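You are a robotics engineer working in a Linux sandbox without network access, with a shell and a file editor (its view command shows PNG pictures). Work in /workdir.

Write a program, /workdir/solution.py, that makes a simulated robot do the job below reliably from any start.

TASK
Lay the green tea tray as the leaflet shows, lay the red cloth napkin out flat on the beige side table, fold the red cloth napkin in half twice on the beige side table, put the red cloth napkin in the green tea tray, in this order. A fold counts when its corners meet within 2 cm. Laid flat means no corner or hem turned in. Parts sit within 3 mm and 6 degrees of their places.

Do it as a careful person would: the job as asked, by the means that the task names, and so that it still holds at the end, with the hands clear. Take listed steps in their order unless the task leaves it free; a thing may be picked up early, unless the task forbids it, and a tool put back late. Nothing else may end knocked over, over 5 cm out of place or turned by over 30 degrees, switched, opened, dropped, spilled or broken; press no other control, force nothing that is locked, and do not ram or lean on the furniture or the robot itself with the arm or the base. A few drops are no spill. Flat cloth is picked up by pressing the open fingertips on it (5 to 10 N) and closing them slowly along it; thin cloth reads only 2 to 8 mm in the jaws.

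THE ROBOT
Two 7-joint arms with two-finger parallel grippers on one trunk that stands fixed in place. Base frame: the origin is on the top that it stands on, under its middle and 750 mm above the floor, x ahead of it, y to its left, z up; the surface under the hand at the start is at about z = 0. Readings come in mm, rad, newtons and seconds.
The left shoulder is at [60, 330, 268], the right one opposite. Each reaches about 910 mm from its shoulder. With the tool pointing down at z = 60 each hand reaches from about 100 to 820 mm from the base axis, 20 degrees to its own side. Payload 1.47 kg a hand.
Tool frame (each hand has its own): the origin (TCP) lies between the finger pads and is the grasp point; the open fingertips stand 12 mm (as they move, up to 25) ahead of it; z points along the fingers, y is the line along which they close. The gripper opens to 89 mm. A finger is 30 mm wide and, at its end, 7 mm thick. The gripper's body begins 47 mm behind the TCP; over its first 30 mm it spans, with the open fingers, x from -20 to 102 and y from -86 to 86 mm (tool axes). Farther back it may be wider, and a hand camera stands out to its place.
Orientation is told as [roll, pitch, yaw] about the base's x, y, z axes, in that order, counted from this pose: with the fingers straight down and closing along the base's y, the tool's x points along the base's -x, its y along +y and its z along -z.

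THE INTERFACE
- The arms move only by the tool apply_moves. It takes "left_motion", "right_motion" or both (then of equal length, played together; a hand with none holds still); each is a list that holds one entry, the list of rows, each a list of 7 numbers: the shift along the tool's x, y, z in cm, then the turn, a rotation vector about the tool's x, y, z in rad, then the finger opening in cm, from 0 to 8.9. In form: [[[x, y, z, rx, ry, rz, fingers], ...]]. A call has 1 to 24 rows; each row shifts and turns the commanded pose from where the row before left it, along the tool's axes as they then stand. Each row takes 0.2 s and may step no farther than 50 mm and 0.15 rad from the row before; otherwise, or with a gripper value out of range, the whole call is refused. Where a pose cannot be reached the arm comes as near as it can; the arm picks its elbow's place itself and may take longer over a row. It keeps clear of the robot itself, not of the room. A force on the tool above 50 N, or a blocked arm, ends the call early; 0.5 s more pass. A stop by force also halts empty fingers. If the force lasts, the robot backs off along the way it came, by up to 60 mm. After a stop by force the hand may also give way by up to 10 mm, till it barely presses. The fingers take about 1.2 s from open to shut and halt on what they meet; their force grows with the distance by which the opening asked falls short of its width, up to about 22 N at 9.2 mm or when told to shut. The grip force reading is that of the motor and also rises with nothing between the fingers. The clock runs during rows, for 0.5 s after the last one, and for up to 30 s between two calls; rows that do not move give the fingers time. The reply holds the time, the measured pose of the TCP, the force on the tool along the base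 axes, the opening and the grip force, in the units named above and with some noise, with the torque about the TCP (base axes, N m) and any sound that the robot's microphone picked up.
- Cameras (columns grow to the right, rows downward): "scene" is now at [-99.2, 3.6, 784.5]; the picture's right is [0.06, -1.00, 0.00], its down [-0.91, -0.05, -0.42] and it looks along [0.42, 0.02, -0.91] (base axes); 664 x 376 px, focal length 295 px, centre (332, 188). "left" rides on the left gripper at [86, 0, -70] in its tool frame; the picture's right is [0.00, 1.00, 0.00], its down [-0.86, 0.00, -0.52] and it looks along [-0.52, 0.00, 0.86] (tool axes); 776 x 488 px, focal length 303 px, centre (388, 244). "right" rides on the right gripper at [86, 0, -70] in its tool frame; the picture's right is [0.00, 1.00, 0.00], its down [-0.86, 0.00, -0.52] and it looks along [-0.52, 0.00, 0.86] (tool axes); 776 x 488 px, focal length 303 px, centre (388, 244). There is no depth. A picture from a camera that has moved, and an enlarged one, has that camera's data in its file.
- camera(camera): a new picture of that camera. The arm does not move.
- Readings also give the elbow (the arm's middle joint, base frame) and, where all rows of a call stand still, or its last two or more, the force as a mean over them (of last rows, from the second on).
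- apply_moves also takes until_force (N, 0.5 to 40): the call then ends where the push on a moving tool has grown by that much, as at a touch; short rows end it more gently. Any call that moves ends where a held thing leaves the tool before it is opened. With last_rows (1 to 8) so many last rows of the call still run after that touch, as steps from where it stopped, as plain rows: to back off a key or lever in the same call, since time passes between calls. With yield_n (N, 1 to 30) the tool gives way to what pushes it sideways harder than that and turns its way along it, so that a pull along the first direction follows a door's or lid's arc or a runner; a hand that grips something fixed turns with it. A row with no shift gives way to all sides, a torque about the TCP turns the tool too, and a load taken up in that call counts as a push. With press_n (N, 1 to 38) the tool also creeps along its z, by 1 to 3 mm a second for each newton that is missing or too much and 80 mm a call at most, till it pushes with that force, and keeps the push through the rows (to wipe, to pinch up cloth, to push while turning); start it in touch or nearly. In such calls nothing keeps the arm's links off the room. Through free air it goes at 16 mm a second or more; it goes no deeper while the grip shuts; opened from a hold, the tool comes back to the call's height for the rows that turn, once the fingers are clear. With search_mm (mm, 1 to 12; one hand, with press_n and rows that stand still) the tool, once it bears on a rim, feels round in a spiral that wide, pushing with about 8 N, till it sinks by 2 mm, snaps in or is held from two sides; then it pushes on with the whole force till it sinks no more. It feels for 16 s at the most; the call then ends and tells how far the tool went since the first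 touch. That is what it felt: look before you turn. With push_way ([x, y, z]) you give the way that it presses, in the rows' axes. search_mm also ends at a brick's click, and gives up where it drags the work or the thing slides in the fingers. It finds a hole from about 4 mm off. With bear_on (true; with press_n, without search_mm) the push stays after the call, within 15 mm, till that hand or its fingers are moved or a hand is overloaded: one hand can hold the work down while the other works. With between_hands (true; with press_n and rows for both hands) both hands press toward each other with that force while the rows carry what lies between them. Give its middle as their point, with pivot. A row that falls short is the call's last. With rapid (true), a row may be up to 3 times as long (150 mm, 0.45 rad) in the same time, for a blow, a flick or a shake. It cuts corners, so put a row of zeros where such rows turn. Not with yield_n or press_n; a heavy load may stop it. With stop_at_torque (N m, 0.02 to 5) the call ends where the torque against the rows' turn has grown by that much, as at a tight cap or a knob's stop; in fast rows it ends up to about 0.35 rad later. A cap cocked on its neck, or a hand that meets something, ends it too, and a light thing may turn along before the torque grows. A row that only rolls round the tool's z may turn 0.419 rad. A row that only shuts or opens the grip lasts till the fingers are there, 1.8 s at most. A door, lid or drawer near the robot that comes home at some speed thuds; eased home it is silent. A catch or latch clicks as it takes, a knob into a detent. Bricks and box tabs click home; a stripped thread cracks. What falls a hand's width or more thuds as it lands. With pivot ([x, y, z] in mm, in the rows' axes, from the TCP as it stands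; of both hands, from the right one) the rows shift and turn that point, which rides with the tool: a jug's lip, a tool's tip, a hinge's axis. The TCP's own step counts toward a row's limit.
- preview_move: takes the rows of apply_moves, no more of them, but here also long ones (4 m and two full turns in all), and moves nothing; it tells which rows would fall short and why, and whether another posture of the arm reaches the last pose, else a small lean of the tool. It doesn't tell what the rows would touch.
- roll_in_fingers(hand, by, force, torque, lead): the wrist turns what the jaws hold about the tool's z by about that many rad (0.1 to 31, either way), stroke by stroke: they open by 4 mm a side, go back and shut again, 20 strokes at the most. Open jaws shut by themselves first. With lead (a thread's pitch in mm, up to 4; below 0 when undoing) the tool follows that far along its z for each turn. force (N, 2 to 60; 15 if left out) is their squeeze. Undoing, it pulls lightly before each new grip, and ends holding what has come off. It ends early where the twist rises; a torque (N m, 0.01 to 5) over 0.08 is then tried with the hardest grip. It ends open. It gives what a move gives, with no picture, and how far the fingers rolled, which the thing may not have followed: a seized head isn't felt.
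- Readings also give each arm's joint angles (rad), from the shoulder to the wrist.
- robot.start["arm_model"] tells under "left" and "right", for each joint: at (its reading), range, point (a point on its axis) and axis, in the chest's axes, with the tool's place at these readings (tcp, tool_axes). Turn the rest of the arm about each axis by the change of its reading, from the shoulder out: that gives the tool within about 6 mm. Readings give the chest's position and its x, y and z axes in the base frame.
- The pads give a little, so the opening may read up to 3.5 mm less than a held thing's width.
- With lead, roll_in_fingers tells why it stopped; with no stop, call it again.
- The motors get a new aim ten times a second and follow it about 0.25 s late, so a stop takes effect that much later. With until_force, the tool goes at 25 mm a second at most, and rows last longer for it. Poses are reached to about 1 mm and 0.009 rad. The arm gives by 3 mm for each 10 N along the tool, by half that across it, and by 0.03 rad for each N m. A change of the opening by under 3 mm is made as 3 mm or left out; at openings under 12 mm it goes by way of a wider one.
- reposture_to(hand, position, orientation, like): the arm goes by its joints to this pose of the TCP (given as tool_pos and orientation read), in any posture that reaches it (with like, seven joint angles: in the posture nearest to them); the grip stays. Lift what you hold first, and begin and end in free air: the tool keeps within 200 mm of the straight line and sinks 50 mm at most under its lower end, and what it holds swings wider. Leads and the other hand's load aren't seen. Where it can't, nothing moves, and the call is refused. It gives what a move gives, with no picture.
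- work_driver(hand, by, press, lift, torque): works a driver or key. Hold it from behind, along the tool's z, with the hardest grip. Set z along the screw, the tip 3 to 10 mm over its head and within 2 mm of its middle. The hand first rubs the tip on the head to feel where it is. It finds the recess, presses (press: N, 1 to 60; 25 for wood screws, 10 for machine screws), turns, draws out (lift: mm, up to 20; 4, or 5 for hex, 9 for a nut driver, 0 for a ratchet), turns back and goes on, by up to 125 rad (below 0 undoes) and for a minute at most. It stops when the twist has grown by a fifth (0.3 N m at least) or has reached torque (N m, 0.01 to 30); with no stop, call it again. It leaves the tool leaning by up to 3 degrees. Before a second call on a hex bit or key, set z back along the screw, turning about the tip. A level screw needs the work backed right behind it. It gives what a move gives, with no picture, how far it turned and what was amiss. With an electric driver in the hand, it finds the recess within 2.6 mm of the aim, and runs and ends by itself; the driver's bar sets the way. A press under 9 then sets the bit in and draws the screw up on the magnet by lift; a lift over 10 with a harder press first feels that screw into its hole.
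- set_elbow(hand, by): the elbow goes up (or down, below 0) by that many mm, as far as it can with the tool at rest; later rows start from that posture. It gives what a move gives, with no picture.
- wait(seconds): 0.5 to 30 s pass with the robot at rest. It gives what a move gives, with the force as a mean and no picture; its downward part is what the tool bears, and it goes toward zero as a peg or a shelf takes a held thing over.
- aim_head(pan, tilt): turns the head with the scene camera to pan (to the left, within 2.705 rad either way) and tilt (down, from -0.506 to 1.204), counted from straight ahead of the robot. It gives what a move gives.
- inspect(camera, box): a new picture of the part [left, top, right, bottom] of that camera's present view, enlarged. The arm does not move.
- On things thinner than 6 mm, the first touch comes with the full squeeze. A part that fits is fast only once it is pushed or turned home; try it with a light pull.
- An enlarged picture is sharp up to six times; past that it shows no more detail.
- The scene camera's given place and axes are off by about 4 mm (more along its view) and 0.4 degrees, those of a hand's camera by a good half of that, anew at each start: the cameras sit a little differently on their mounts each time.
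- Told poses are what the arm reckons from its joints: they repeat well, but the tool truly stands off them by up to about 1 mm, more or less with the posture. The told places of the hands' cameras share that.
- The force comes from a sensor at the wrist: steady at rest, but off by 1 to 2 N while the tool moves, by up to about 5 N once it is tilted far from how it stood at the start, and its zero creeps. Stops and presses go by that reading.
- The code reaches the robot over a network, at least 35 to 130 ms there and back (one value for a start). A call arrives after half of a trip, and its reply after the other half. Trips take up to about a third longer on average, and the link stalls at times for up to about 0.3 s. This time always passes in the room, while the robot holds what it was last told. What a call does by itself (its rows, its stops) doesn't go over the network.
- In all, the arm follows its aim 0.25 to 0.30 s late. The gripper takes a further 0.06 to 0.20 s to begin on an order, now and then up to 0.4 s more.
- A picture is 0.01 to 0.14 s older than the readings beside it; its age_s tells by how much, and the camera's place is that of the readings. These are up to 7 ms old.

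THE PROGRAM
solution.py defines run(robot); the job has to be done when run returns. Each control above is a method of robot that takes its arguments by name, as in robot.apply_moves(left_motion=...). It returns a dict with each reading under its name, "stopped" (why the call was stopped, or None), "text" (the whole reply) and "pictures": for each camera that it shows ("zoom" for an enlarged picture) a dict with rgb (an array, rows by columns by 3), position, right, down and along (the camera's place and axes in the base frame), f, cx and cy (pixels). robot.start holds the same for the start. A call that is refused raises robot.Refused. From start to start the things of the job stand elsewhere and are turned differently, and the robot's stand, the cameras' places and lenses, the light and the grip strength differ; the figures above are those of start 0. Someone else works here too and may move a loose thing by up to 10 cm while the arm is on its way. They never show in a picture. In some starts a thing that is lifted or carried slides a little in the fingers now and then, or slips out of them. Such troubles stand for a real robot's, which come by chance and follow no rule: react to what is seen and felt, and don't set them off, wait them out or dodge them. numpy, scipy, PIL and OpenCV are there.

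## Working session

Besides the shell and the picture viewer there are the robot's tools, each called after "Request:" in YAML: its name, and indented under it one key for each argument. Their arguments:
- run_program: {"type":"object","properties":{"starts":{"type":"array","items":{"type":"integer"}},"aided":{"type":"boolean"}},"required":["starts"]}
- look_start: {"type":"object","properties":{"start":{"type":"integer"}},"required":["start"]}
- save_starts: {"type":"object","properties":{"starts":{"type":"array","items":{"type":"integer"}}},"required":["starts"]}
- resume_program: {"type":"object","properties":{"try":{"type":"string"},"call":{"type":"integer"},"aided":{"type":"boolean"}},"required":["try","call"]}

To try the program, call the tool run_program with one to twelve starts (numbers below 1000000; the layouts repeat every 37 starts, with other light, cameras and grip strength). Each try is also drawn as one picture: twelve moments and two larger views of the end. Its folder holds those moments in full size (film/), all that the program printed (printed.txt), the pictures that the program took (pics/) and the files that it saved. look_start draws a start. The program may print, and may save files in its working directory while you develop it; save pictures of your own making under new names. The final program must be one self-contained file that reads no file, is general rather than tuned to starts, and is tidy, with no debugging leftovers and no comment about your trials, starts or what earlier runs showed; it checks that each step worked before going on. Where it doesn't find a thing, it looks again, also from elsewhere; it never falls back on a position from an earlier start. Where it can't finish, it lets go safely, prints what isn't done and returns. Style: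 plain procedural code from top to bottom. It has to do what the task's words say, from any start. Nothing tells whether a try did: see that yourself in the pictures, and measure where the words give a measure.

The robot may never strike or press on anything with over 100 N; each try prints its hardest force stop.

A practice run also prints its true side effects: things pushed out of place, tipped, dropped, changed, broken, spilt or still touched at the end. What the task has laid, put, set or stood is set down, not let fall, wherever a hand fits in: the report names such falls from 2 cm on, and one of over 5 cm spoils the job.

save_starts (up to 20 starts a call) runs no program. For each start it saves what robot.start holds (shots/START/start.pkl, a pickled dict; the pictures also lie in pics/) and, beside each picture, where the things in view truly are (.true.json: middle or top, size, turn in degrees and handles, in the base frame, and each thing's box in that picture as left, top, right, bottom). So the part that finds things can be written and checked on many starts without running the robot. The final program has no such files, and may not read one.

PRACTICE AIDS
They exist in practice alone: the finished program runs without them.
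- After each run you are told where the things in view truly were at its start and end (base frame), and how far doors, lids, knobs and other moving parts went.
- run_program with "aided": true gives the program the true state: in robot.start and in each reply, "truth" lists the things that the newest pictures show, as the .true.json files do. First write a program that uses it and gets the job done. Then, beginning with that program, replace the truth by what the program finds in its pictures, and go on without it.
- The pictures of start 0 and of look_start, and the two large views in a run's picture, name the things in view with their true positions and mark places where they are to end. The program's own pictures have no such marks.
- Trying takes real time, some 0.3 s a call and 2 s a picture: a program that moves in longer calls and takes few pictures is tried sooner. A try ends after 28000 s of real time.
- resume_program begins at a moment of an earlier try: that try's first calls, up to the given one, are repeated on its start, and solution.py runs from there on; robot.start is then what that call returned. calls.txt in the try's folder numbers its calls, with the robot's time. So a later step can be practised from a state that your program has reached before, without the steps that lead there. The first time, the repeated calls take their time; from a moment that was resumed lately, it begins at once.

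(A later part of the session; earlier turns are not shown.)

View /workdir/v/b.png

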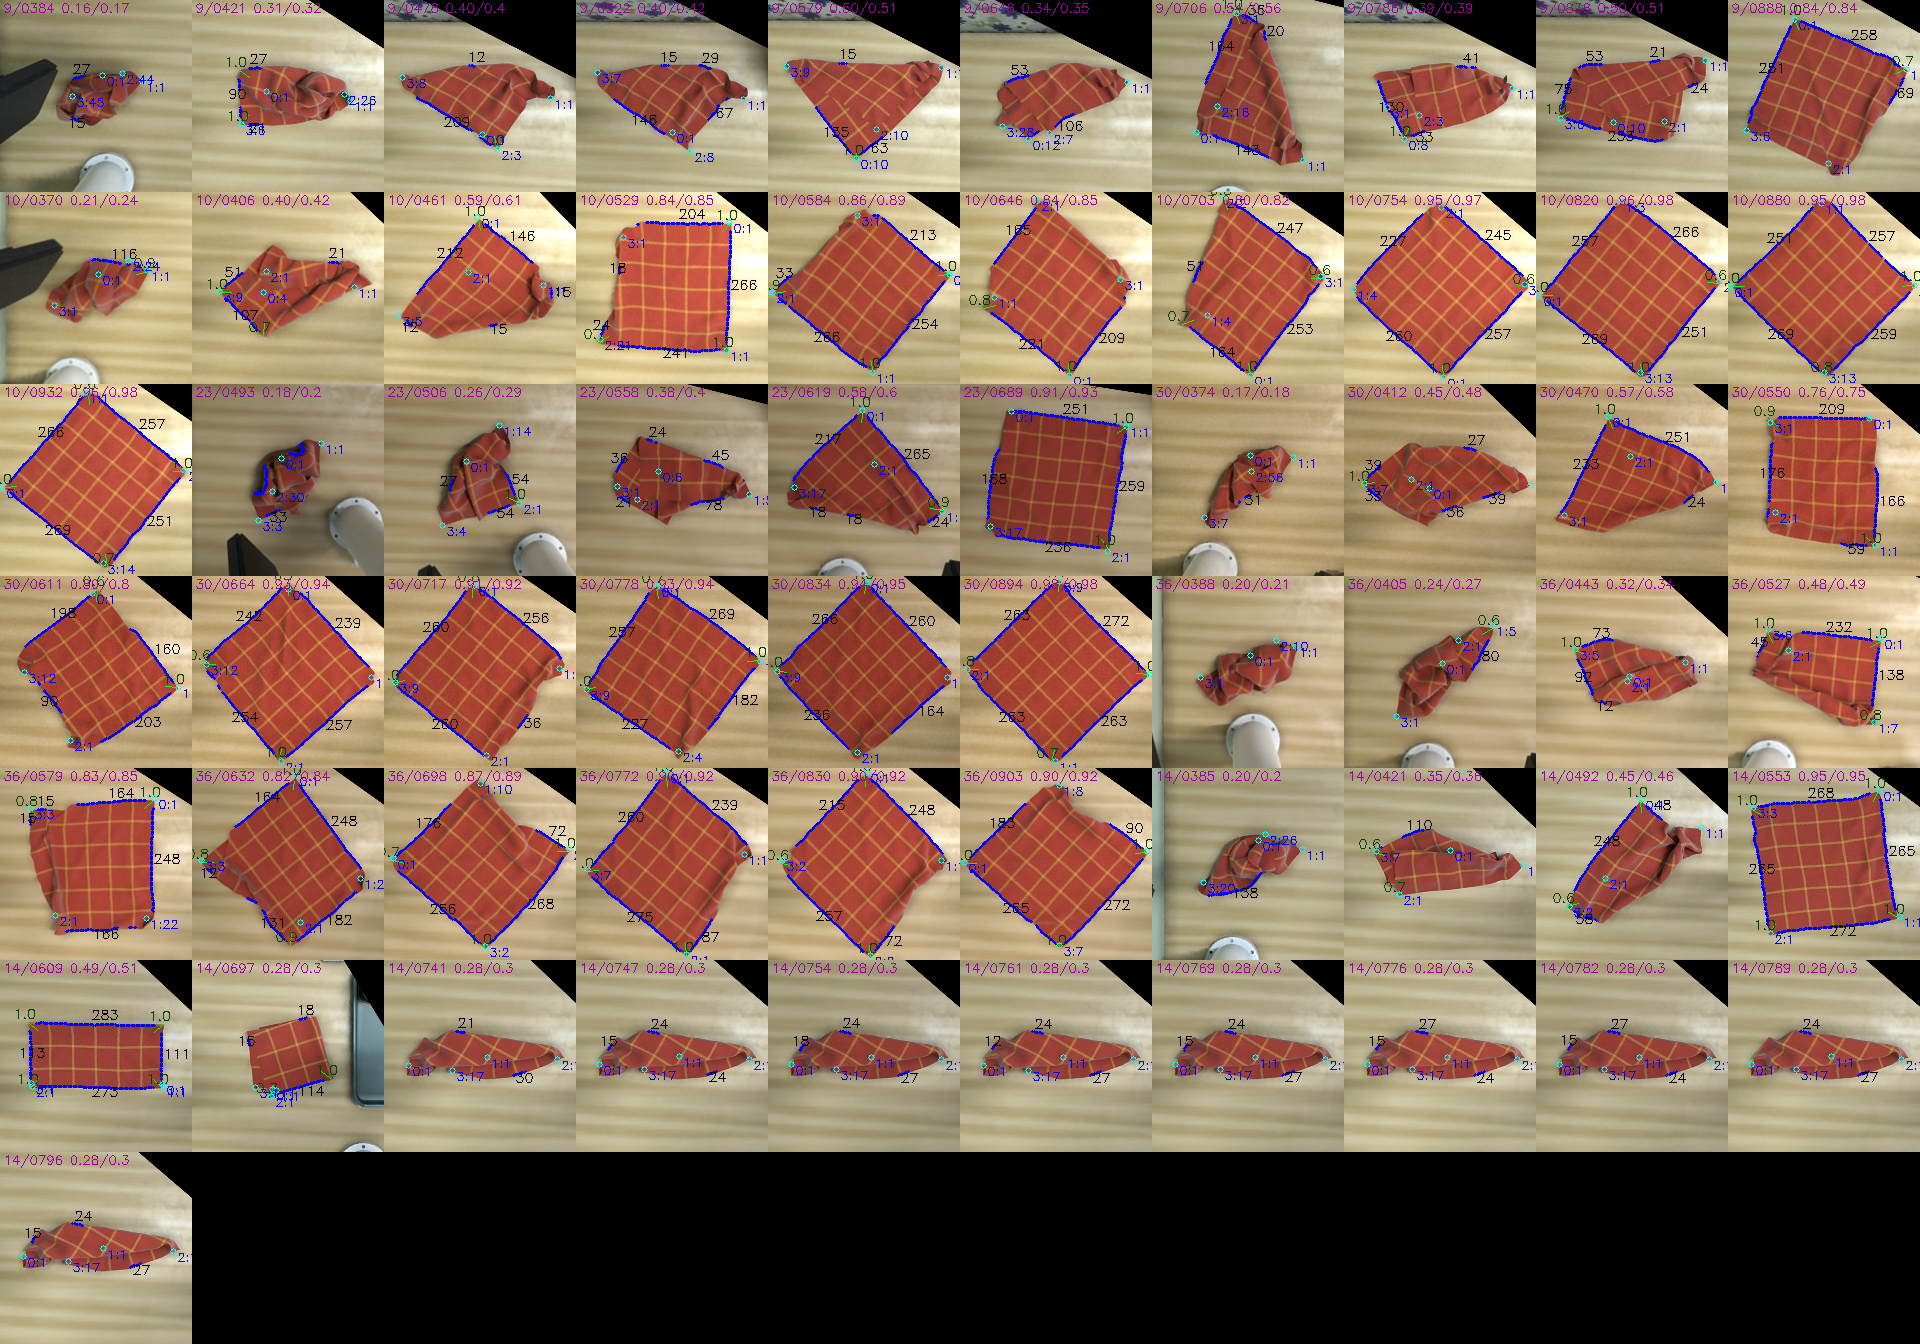

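View /workdir/v/a.png

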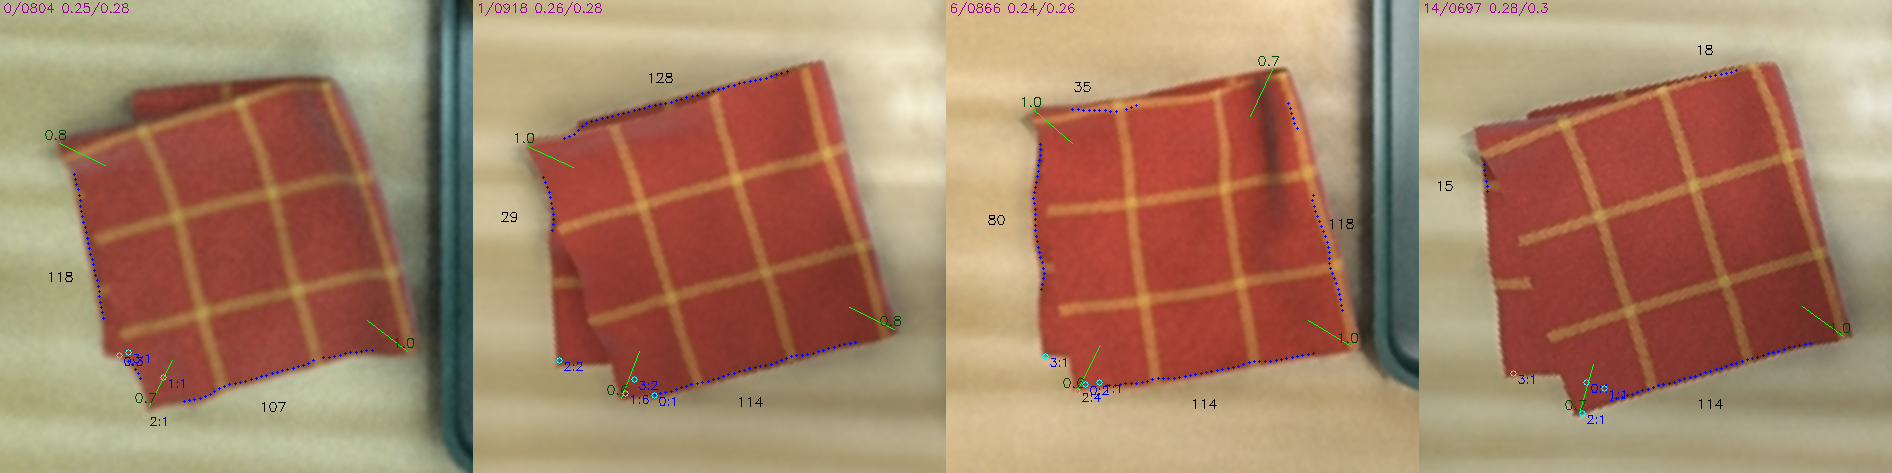

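```bash
cd /workdir && ls && wc -l src/*.py
```

```text
__pycache__
build.sh
exp.py
kin.py
kin2.py
last.sh
leaf.py
lib.py
lib_old.py
mock.py
mont.py
own.py
pics
runs
seq.py
sheet.py
shots
show.py
side.sh
solution.py
src
src_0810
src_0910
src_1000
stack.py
start0
strip.sh
t1.py
t10.py
t11.py
t12.py
t13.py
t14.py
t15.py
t16.py
t17.py
t18.py
t19.py
t2.py
t20.py
t21.py
t22.py
t23.py
t3.py
t4.py
t5.py
t6.py
t7.py
t8.py
t9.py
tl.py
util.py
v
views.py
whole.py
  188 src/arm.py
  230 src/base.py
  411 src/cloth.py
   82 src/dev.py
  180 src/fold.py
  120 src/napsee.py
  233 src/see.py
  329 src/tray.py
 1773 total
```

```bash
cd /workdir && cat src/fold.py
```

```text
# ---------------------------------------------------------------- folding the napkin and putting it in the tray

def closer_stripe(hand, stripe, inset, yaw, gap):
    """Hover over the end of a stripe and find it again from there; None if it has gone."""
    shape = hover(hand, stripe[0] + inset * heading(stripe[1]), yaw, gap)
    return None if shape is None else find_stripe(shape, *stripe, 12.0, 0.12)


def fold_once(shape):
    """Pinch up both ends of the middle stripe, let the halves hang side by side and lay them down.

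    Returns whether the napkin lay so that it could be tried.
    """
    middle, line, _, _ = box_of(shape)
    line = np.pi / 2 + wrap(4 * line) / 4
    sides, way, spots, holds = {"left": 1, "right": -1}, line - np.pi / 2, {}, {}
    stripes = {h: find_stripe(shape, middle + s * SIDE / 2 * heading(line), way - s * np.pi / 2) for h, s in sides.items()}
    if any(s is None for s in stripes.values()) or not both_fit(*(p + 13 * heading(w) for p, w in stripes.values())):
        return False
    lane = find_lane(sides, 146.0, FOLD, 0.0, (0, 0.15, 0.3), (SIDE / 2, SIDE), work_spot())
    make_way(stripes["left"][0])
    for hand, side in sides.items():
        yaw = either_way(hand, stripes[hand][0], line, lane[1] - way, lane_ends(lane, side * 146.0))
        stripe = closer_stripe(hand, stripes[hand], 13.0, yaw, 38.0)
        if stripe is None:
            return True
        spots[hand], holds[hand] = stripe[0] + 13 * heading(stripe[1]) - 1.0 * heading(way), (side, yaw - way, 0.0)
    widths = pinch(spots, 38.0)
    for h in HANDS: keep(tag("fold1_" + h[0]), picture(h))
    if widths.min() < 1.35 or widths.max() > 6:
        unpinch(HANDS, 38.0)
        return True
    middle, way, half = held_line(sides, lane)
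    if bear(holds, lifting(middle, way, half - 1, lane, half - 2)):
        half = stretch(320.0) / 2 - 3
        leaves("hang1", lane[1])
        if bear(holds, landing(lane, half)):
            leave(HANDS, lane[1])
            now["napkin"], now["folds"] = lane[0] - 75 * heading(lane[1]), [lane[1]]
            return True
    give_up_hold(HANDS)
    return True


def folded_once(shape):
    _, _, (length, breadth), full = box_of(shape)
    return len(now["folds"]) == 1 and 303 < length < 326 and 143 < breadth < 163 and full > 0.945


def pinch_both_layers(hand, xy, across, gap):
    """Pinch the strip, again a little aside or wider where the ridge does not close up or has only one layer."""
    shifts = [0.0, -4.0, 4.0]
    for _ in range(3):
        held = pinch({hand: xy + shifts[0] * heading(across)}, gap)[0]
        if 2.15 < held < 6:
            return True
        unpinch([hand], gap, 0.0, 30.0)
        shifts, gap = (shifts[1:], gap) if held >= 6 else (shifts, gap + 8)
    return False


def fold_again(strip):
    """Pinch up the strip's middle, at its open edge and at its spine, and lay the halves down toward the tray.

    Returns whether the strip lay so that it could be tried.
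    """
    middle, line, (_, breadth), _ = box_of(strip)
    way = wrap(2 * line + np.pi) / 2 - np.pi / 2
    inward, sides = way + np.pi / 2, {"left": 1, "right": -1}
    edge = find_stripe(strip, middle - breadth / 2 * heading(inward), inward)
    if edge is None or abs(inward) > 0.6 or min(slack(h, middle + s * 64 * heading(inward)) for h, s in sides.items()) < 0:
        return False
    lane = find_lane(sides, 63.0, FOLD, -np.pi / 2, (0, 0.15, 0.3), (SIDE / 2, SIDE / 2), (400.0, max(now["row"][1] + 380, 30.0)), (0.15, 0.1))
    take_turn("right")
    yaws = {h: unwrapped(h, middle, inward + (s + 1) * np.pi / 2) for h, s in sides.items()}
    edge = closer_stripe("right", edge, 15.0, yaws["right"], 66.0)
    if edge is None or not pinch_both_layers("right", edge[0] + 15 * heading(edge[1]), way, 66.0):
        return True
    leaves("pinched", way)
    keep(tag("pinched_r"), picture("right"))
    open_end = fingertips("right")
    move({"right": [held_at(open_end, lean_to(way, 0.5))]})
    spine = open_end[:2] + max(breadth - 30, 122) * heading(edge[1])
    travel("left", at(spine - 110 * heading(way) + 25 * heading(inward), 140.0), yaws["left"], then=[{"p": at(spine, 27.0)}], grip=58.0)
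    move({"left": [{"p": at(spine + 20 * heading(inward), 90.0)}, {"p": at(spine, 70.0)}]}, 12.0, until_force=6.0)
    keep(tag("spine_l"), picture("left"))
    holds = {h: (s, yaws[h] - way, -0.25 * s) for h, s in sides.items()}
    if pinch_both_layers("left", spine, way, 58.0):
        leaves("both", way)
        middle, way, half = held_line(sides, lane)
        if bear(holds, [(middle, way, half, 10.0)] + lifting(middle, way, half, lane, half)) and not leaves("hang2", lane[1]) and bear(holds, landing(lane, half)):
            leaves("laid2", lane[1])
            part_hands(lane[1])
            now["napkin"], now["folds"] = lane[0] - 75 * heading(lane[1]), [lane[1] + np.pi / 2, lane[1]]
            return True
    glide({h: [{"p": at(position(h), min(position(h)[2], 60.0))}] for h in HANDS}, 25.0)
    part_hands(way)
    return True


def part_hands(way):
    """Let go with two hands that stand close together, and take them apart."""
    move({h: [{"grip": 22.0, "rows": 2}] for h in HANDS})
    move({h: [{"p": position(h) - 40 * attitude(h)[:, 2], "step": 12}, {"p": apart(h, 40.0) - 110 * attitude(h)[:, 2]}] for h in HANDS})
    go("left", p=position("left") + at(-150 * heading(way), 60), lean=(0.0, 0.0))


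def folded_twice(shape):
    _, _, sides, full = box_of(shape)
    return len(now["folds"]) == 2 and 128 < sides[1] and sides[0] < 166 and full > 0.9


def front_of(shape):
    """The middle of the folded napkin's last fold, and the way that this side faces."""
    middle, line, _, _ = box_of(shape)
    way = now["folds"][1] + wrap(4 * (line - now["folds"][1])) / 4
    covered = read(shape, "patch", in_frame(middle, way, np.arange(0.0, 130.0, 0.5)[:, None], [-15, 0, 15]))
    return middle + 0.5 * covered.mean(1).sum() * heading(way), way


def take_ridge(spot):
    """Close the right hand on the ridge that the last fold has left standing, lower each time that it comes up empty."""
    for height in (10.0, 5.0):
        move({"right": [{"p": at(spot, 70.0), "grip": 50.0}, {"p": at(spot, height + tips_ahead(20.0)), "step": 12}]})
        go("right", grip=14.0, rows=3)
        go("right", grip=6.0)
        go("right", grip=0.0)
        leaves("ridge", -np.pi / 2)
        if width("right") > 1.3:
            return True
    return False


def draw_into_tray(shape):
    """Take the napkin by the ridge of its last fold and draw it, low, over the tray's rim."""
    front, way = front_of(shape)
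    take_turn("right")
    closer = hover("right", front - 8 * heading(way), way - np.pi / 2, 50.0)
    if closer is None or np.linalg.norm(front_of(closer)[0] - front) > 20:
        return
    spot = front - 8 * heading(way)
    into = now["row"][2] - np.pi / 2
    entry = in_frame(now["row"][:2], into, -TRAY[1] - 25, -140.0)
    pull = np.linalg.norm(entry - spot) / 3
    t = np.linspace(0, 1, 7)[1:, None]
    curve = (1 - t) ** 2 * ((1 + 2 * t) * spot + 3 * t * pull * heading(way)) + t ** 2 * ((3 - 2 * t) * entry - 3 * (1 - t) * pull * heading(into))
    ways = [np.arctan2(*(b - a)[::-1]) for a, b in zip([spot, *curve], [*curve[1:], entry + 30 * heading(into)])]
    frames = [(p, w, 0.0, 40.0) for p, w in zip(curve, ways)] + [(entry + d * heading(into), into, 0.0, z) for d, z in ((60, 40), (200, 26), (235, 22))]
    holds = {"right": (0, unwrapped("right", spot, way - np.pi / 2) - way, 0.0)}
    if take_ridge(spot):
        bear(holds, frames, 15.0)
        turned = yaw_and_lean("right")[0] + np.pi / 2
        now["napkin"], now["folds"] = position("right")[:2] - 75 * heading(turned), [turned + np.pi / 2, turned]
    leave(["right"], into, 22.0, 0.0)


def in_tray(shape):
    return on_tray(shape["outline"], 2.0).all()


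def do_napkin():
    """Look at the napkin and take the step that is due, until it lies folded in the tray."""
    now["napkin"] = np.mean(now["cloth"], 0) if now["cloth"] else work_spot()
    for hand in HANDS[::-1]:
        park(hand)
    call("aim_head", pan=0.0, tilt=1.1)
    now.update(leaflet=leaflet_corner(picture("scene")), cloth=[], folds=[], creases=[], held=[])
    note("leaflet", now["leaflet"], now["leaflet"] - now["row"][:2], truth("leaflet"))
    for _ in range(40):
        time_check()
        shape = view_napkin()
        if in_tray(shape):
            return folded_twice(shape)
        if folded_twice(shape):
            note("CARRY")
            draw_into_tray(shape)
        elif not ((folded_once(shape) and not note("FOLD2") and fold_again(shape)) or (lies_flat(shape) and not note("FOLD1") and fold_once(shape))):
            unfold(shape)
    return False
```

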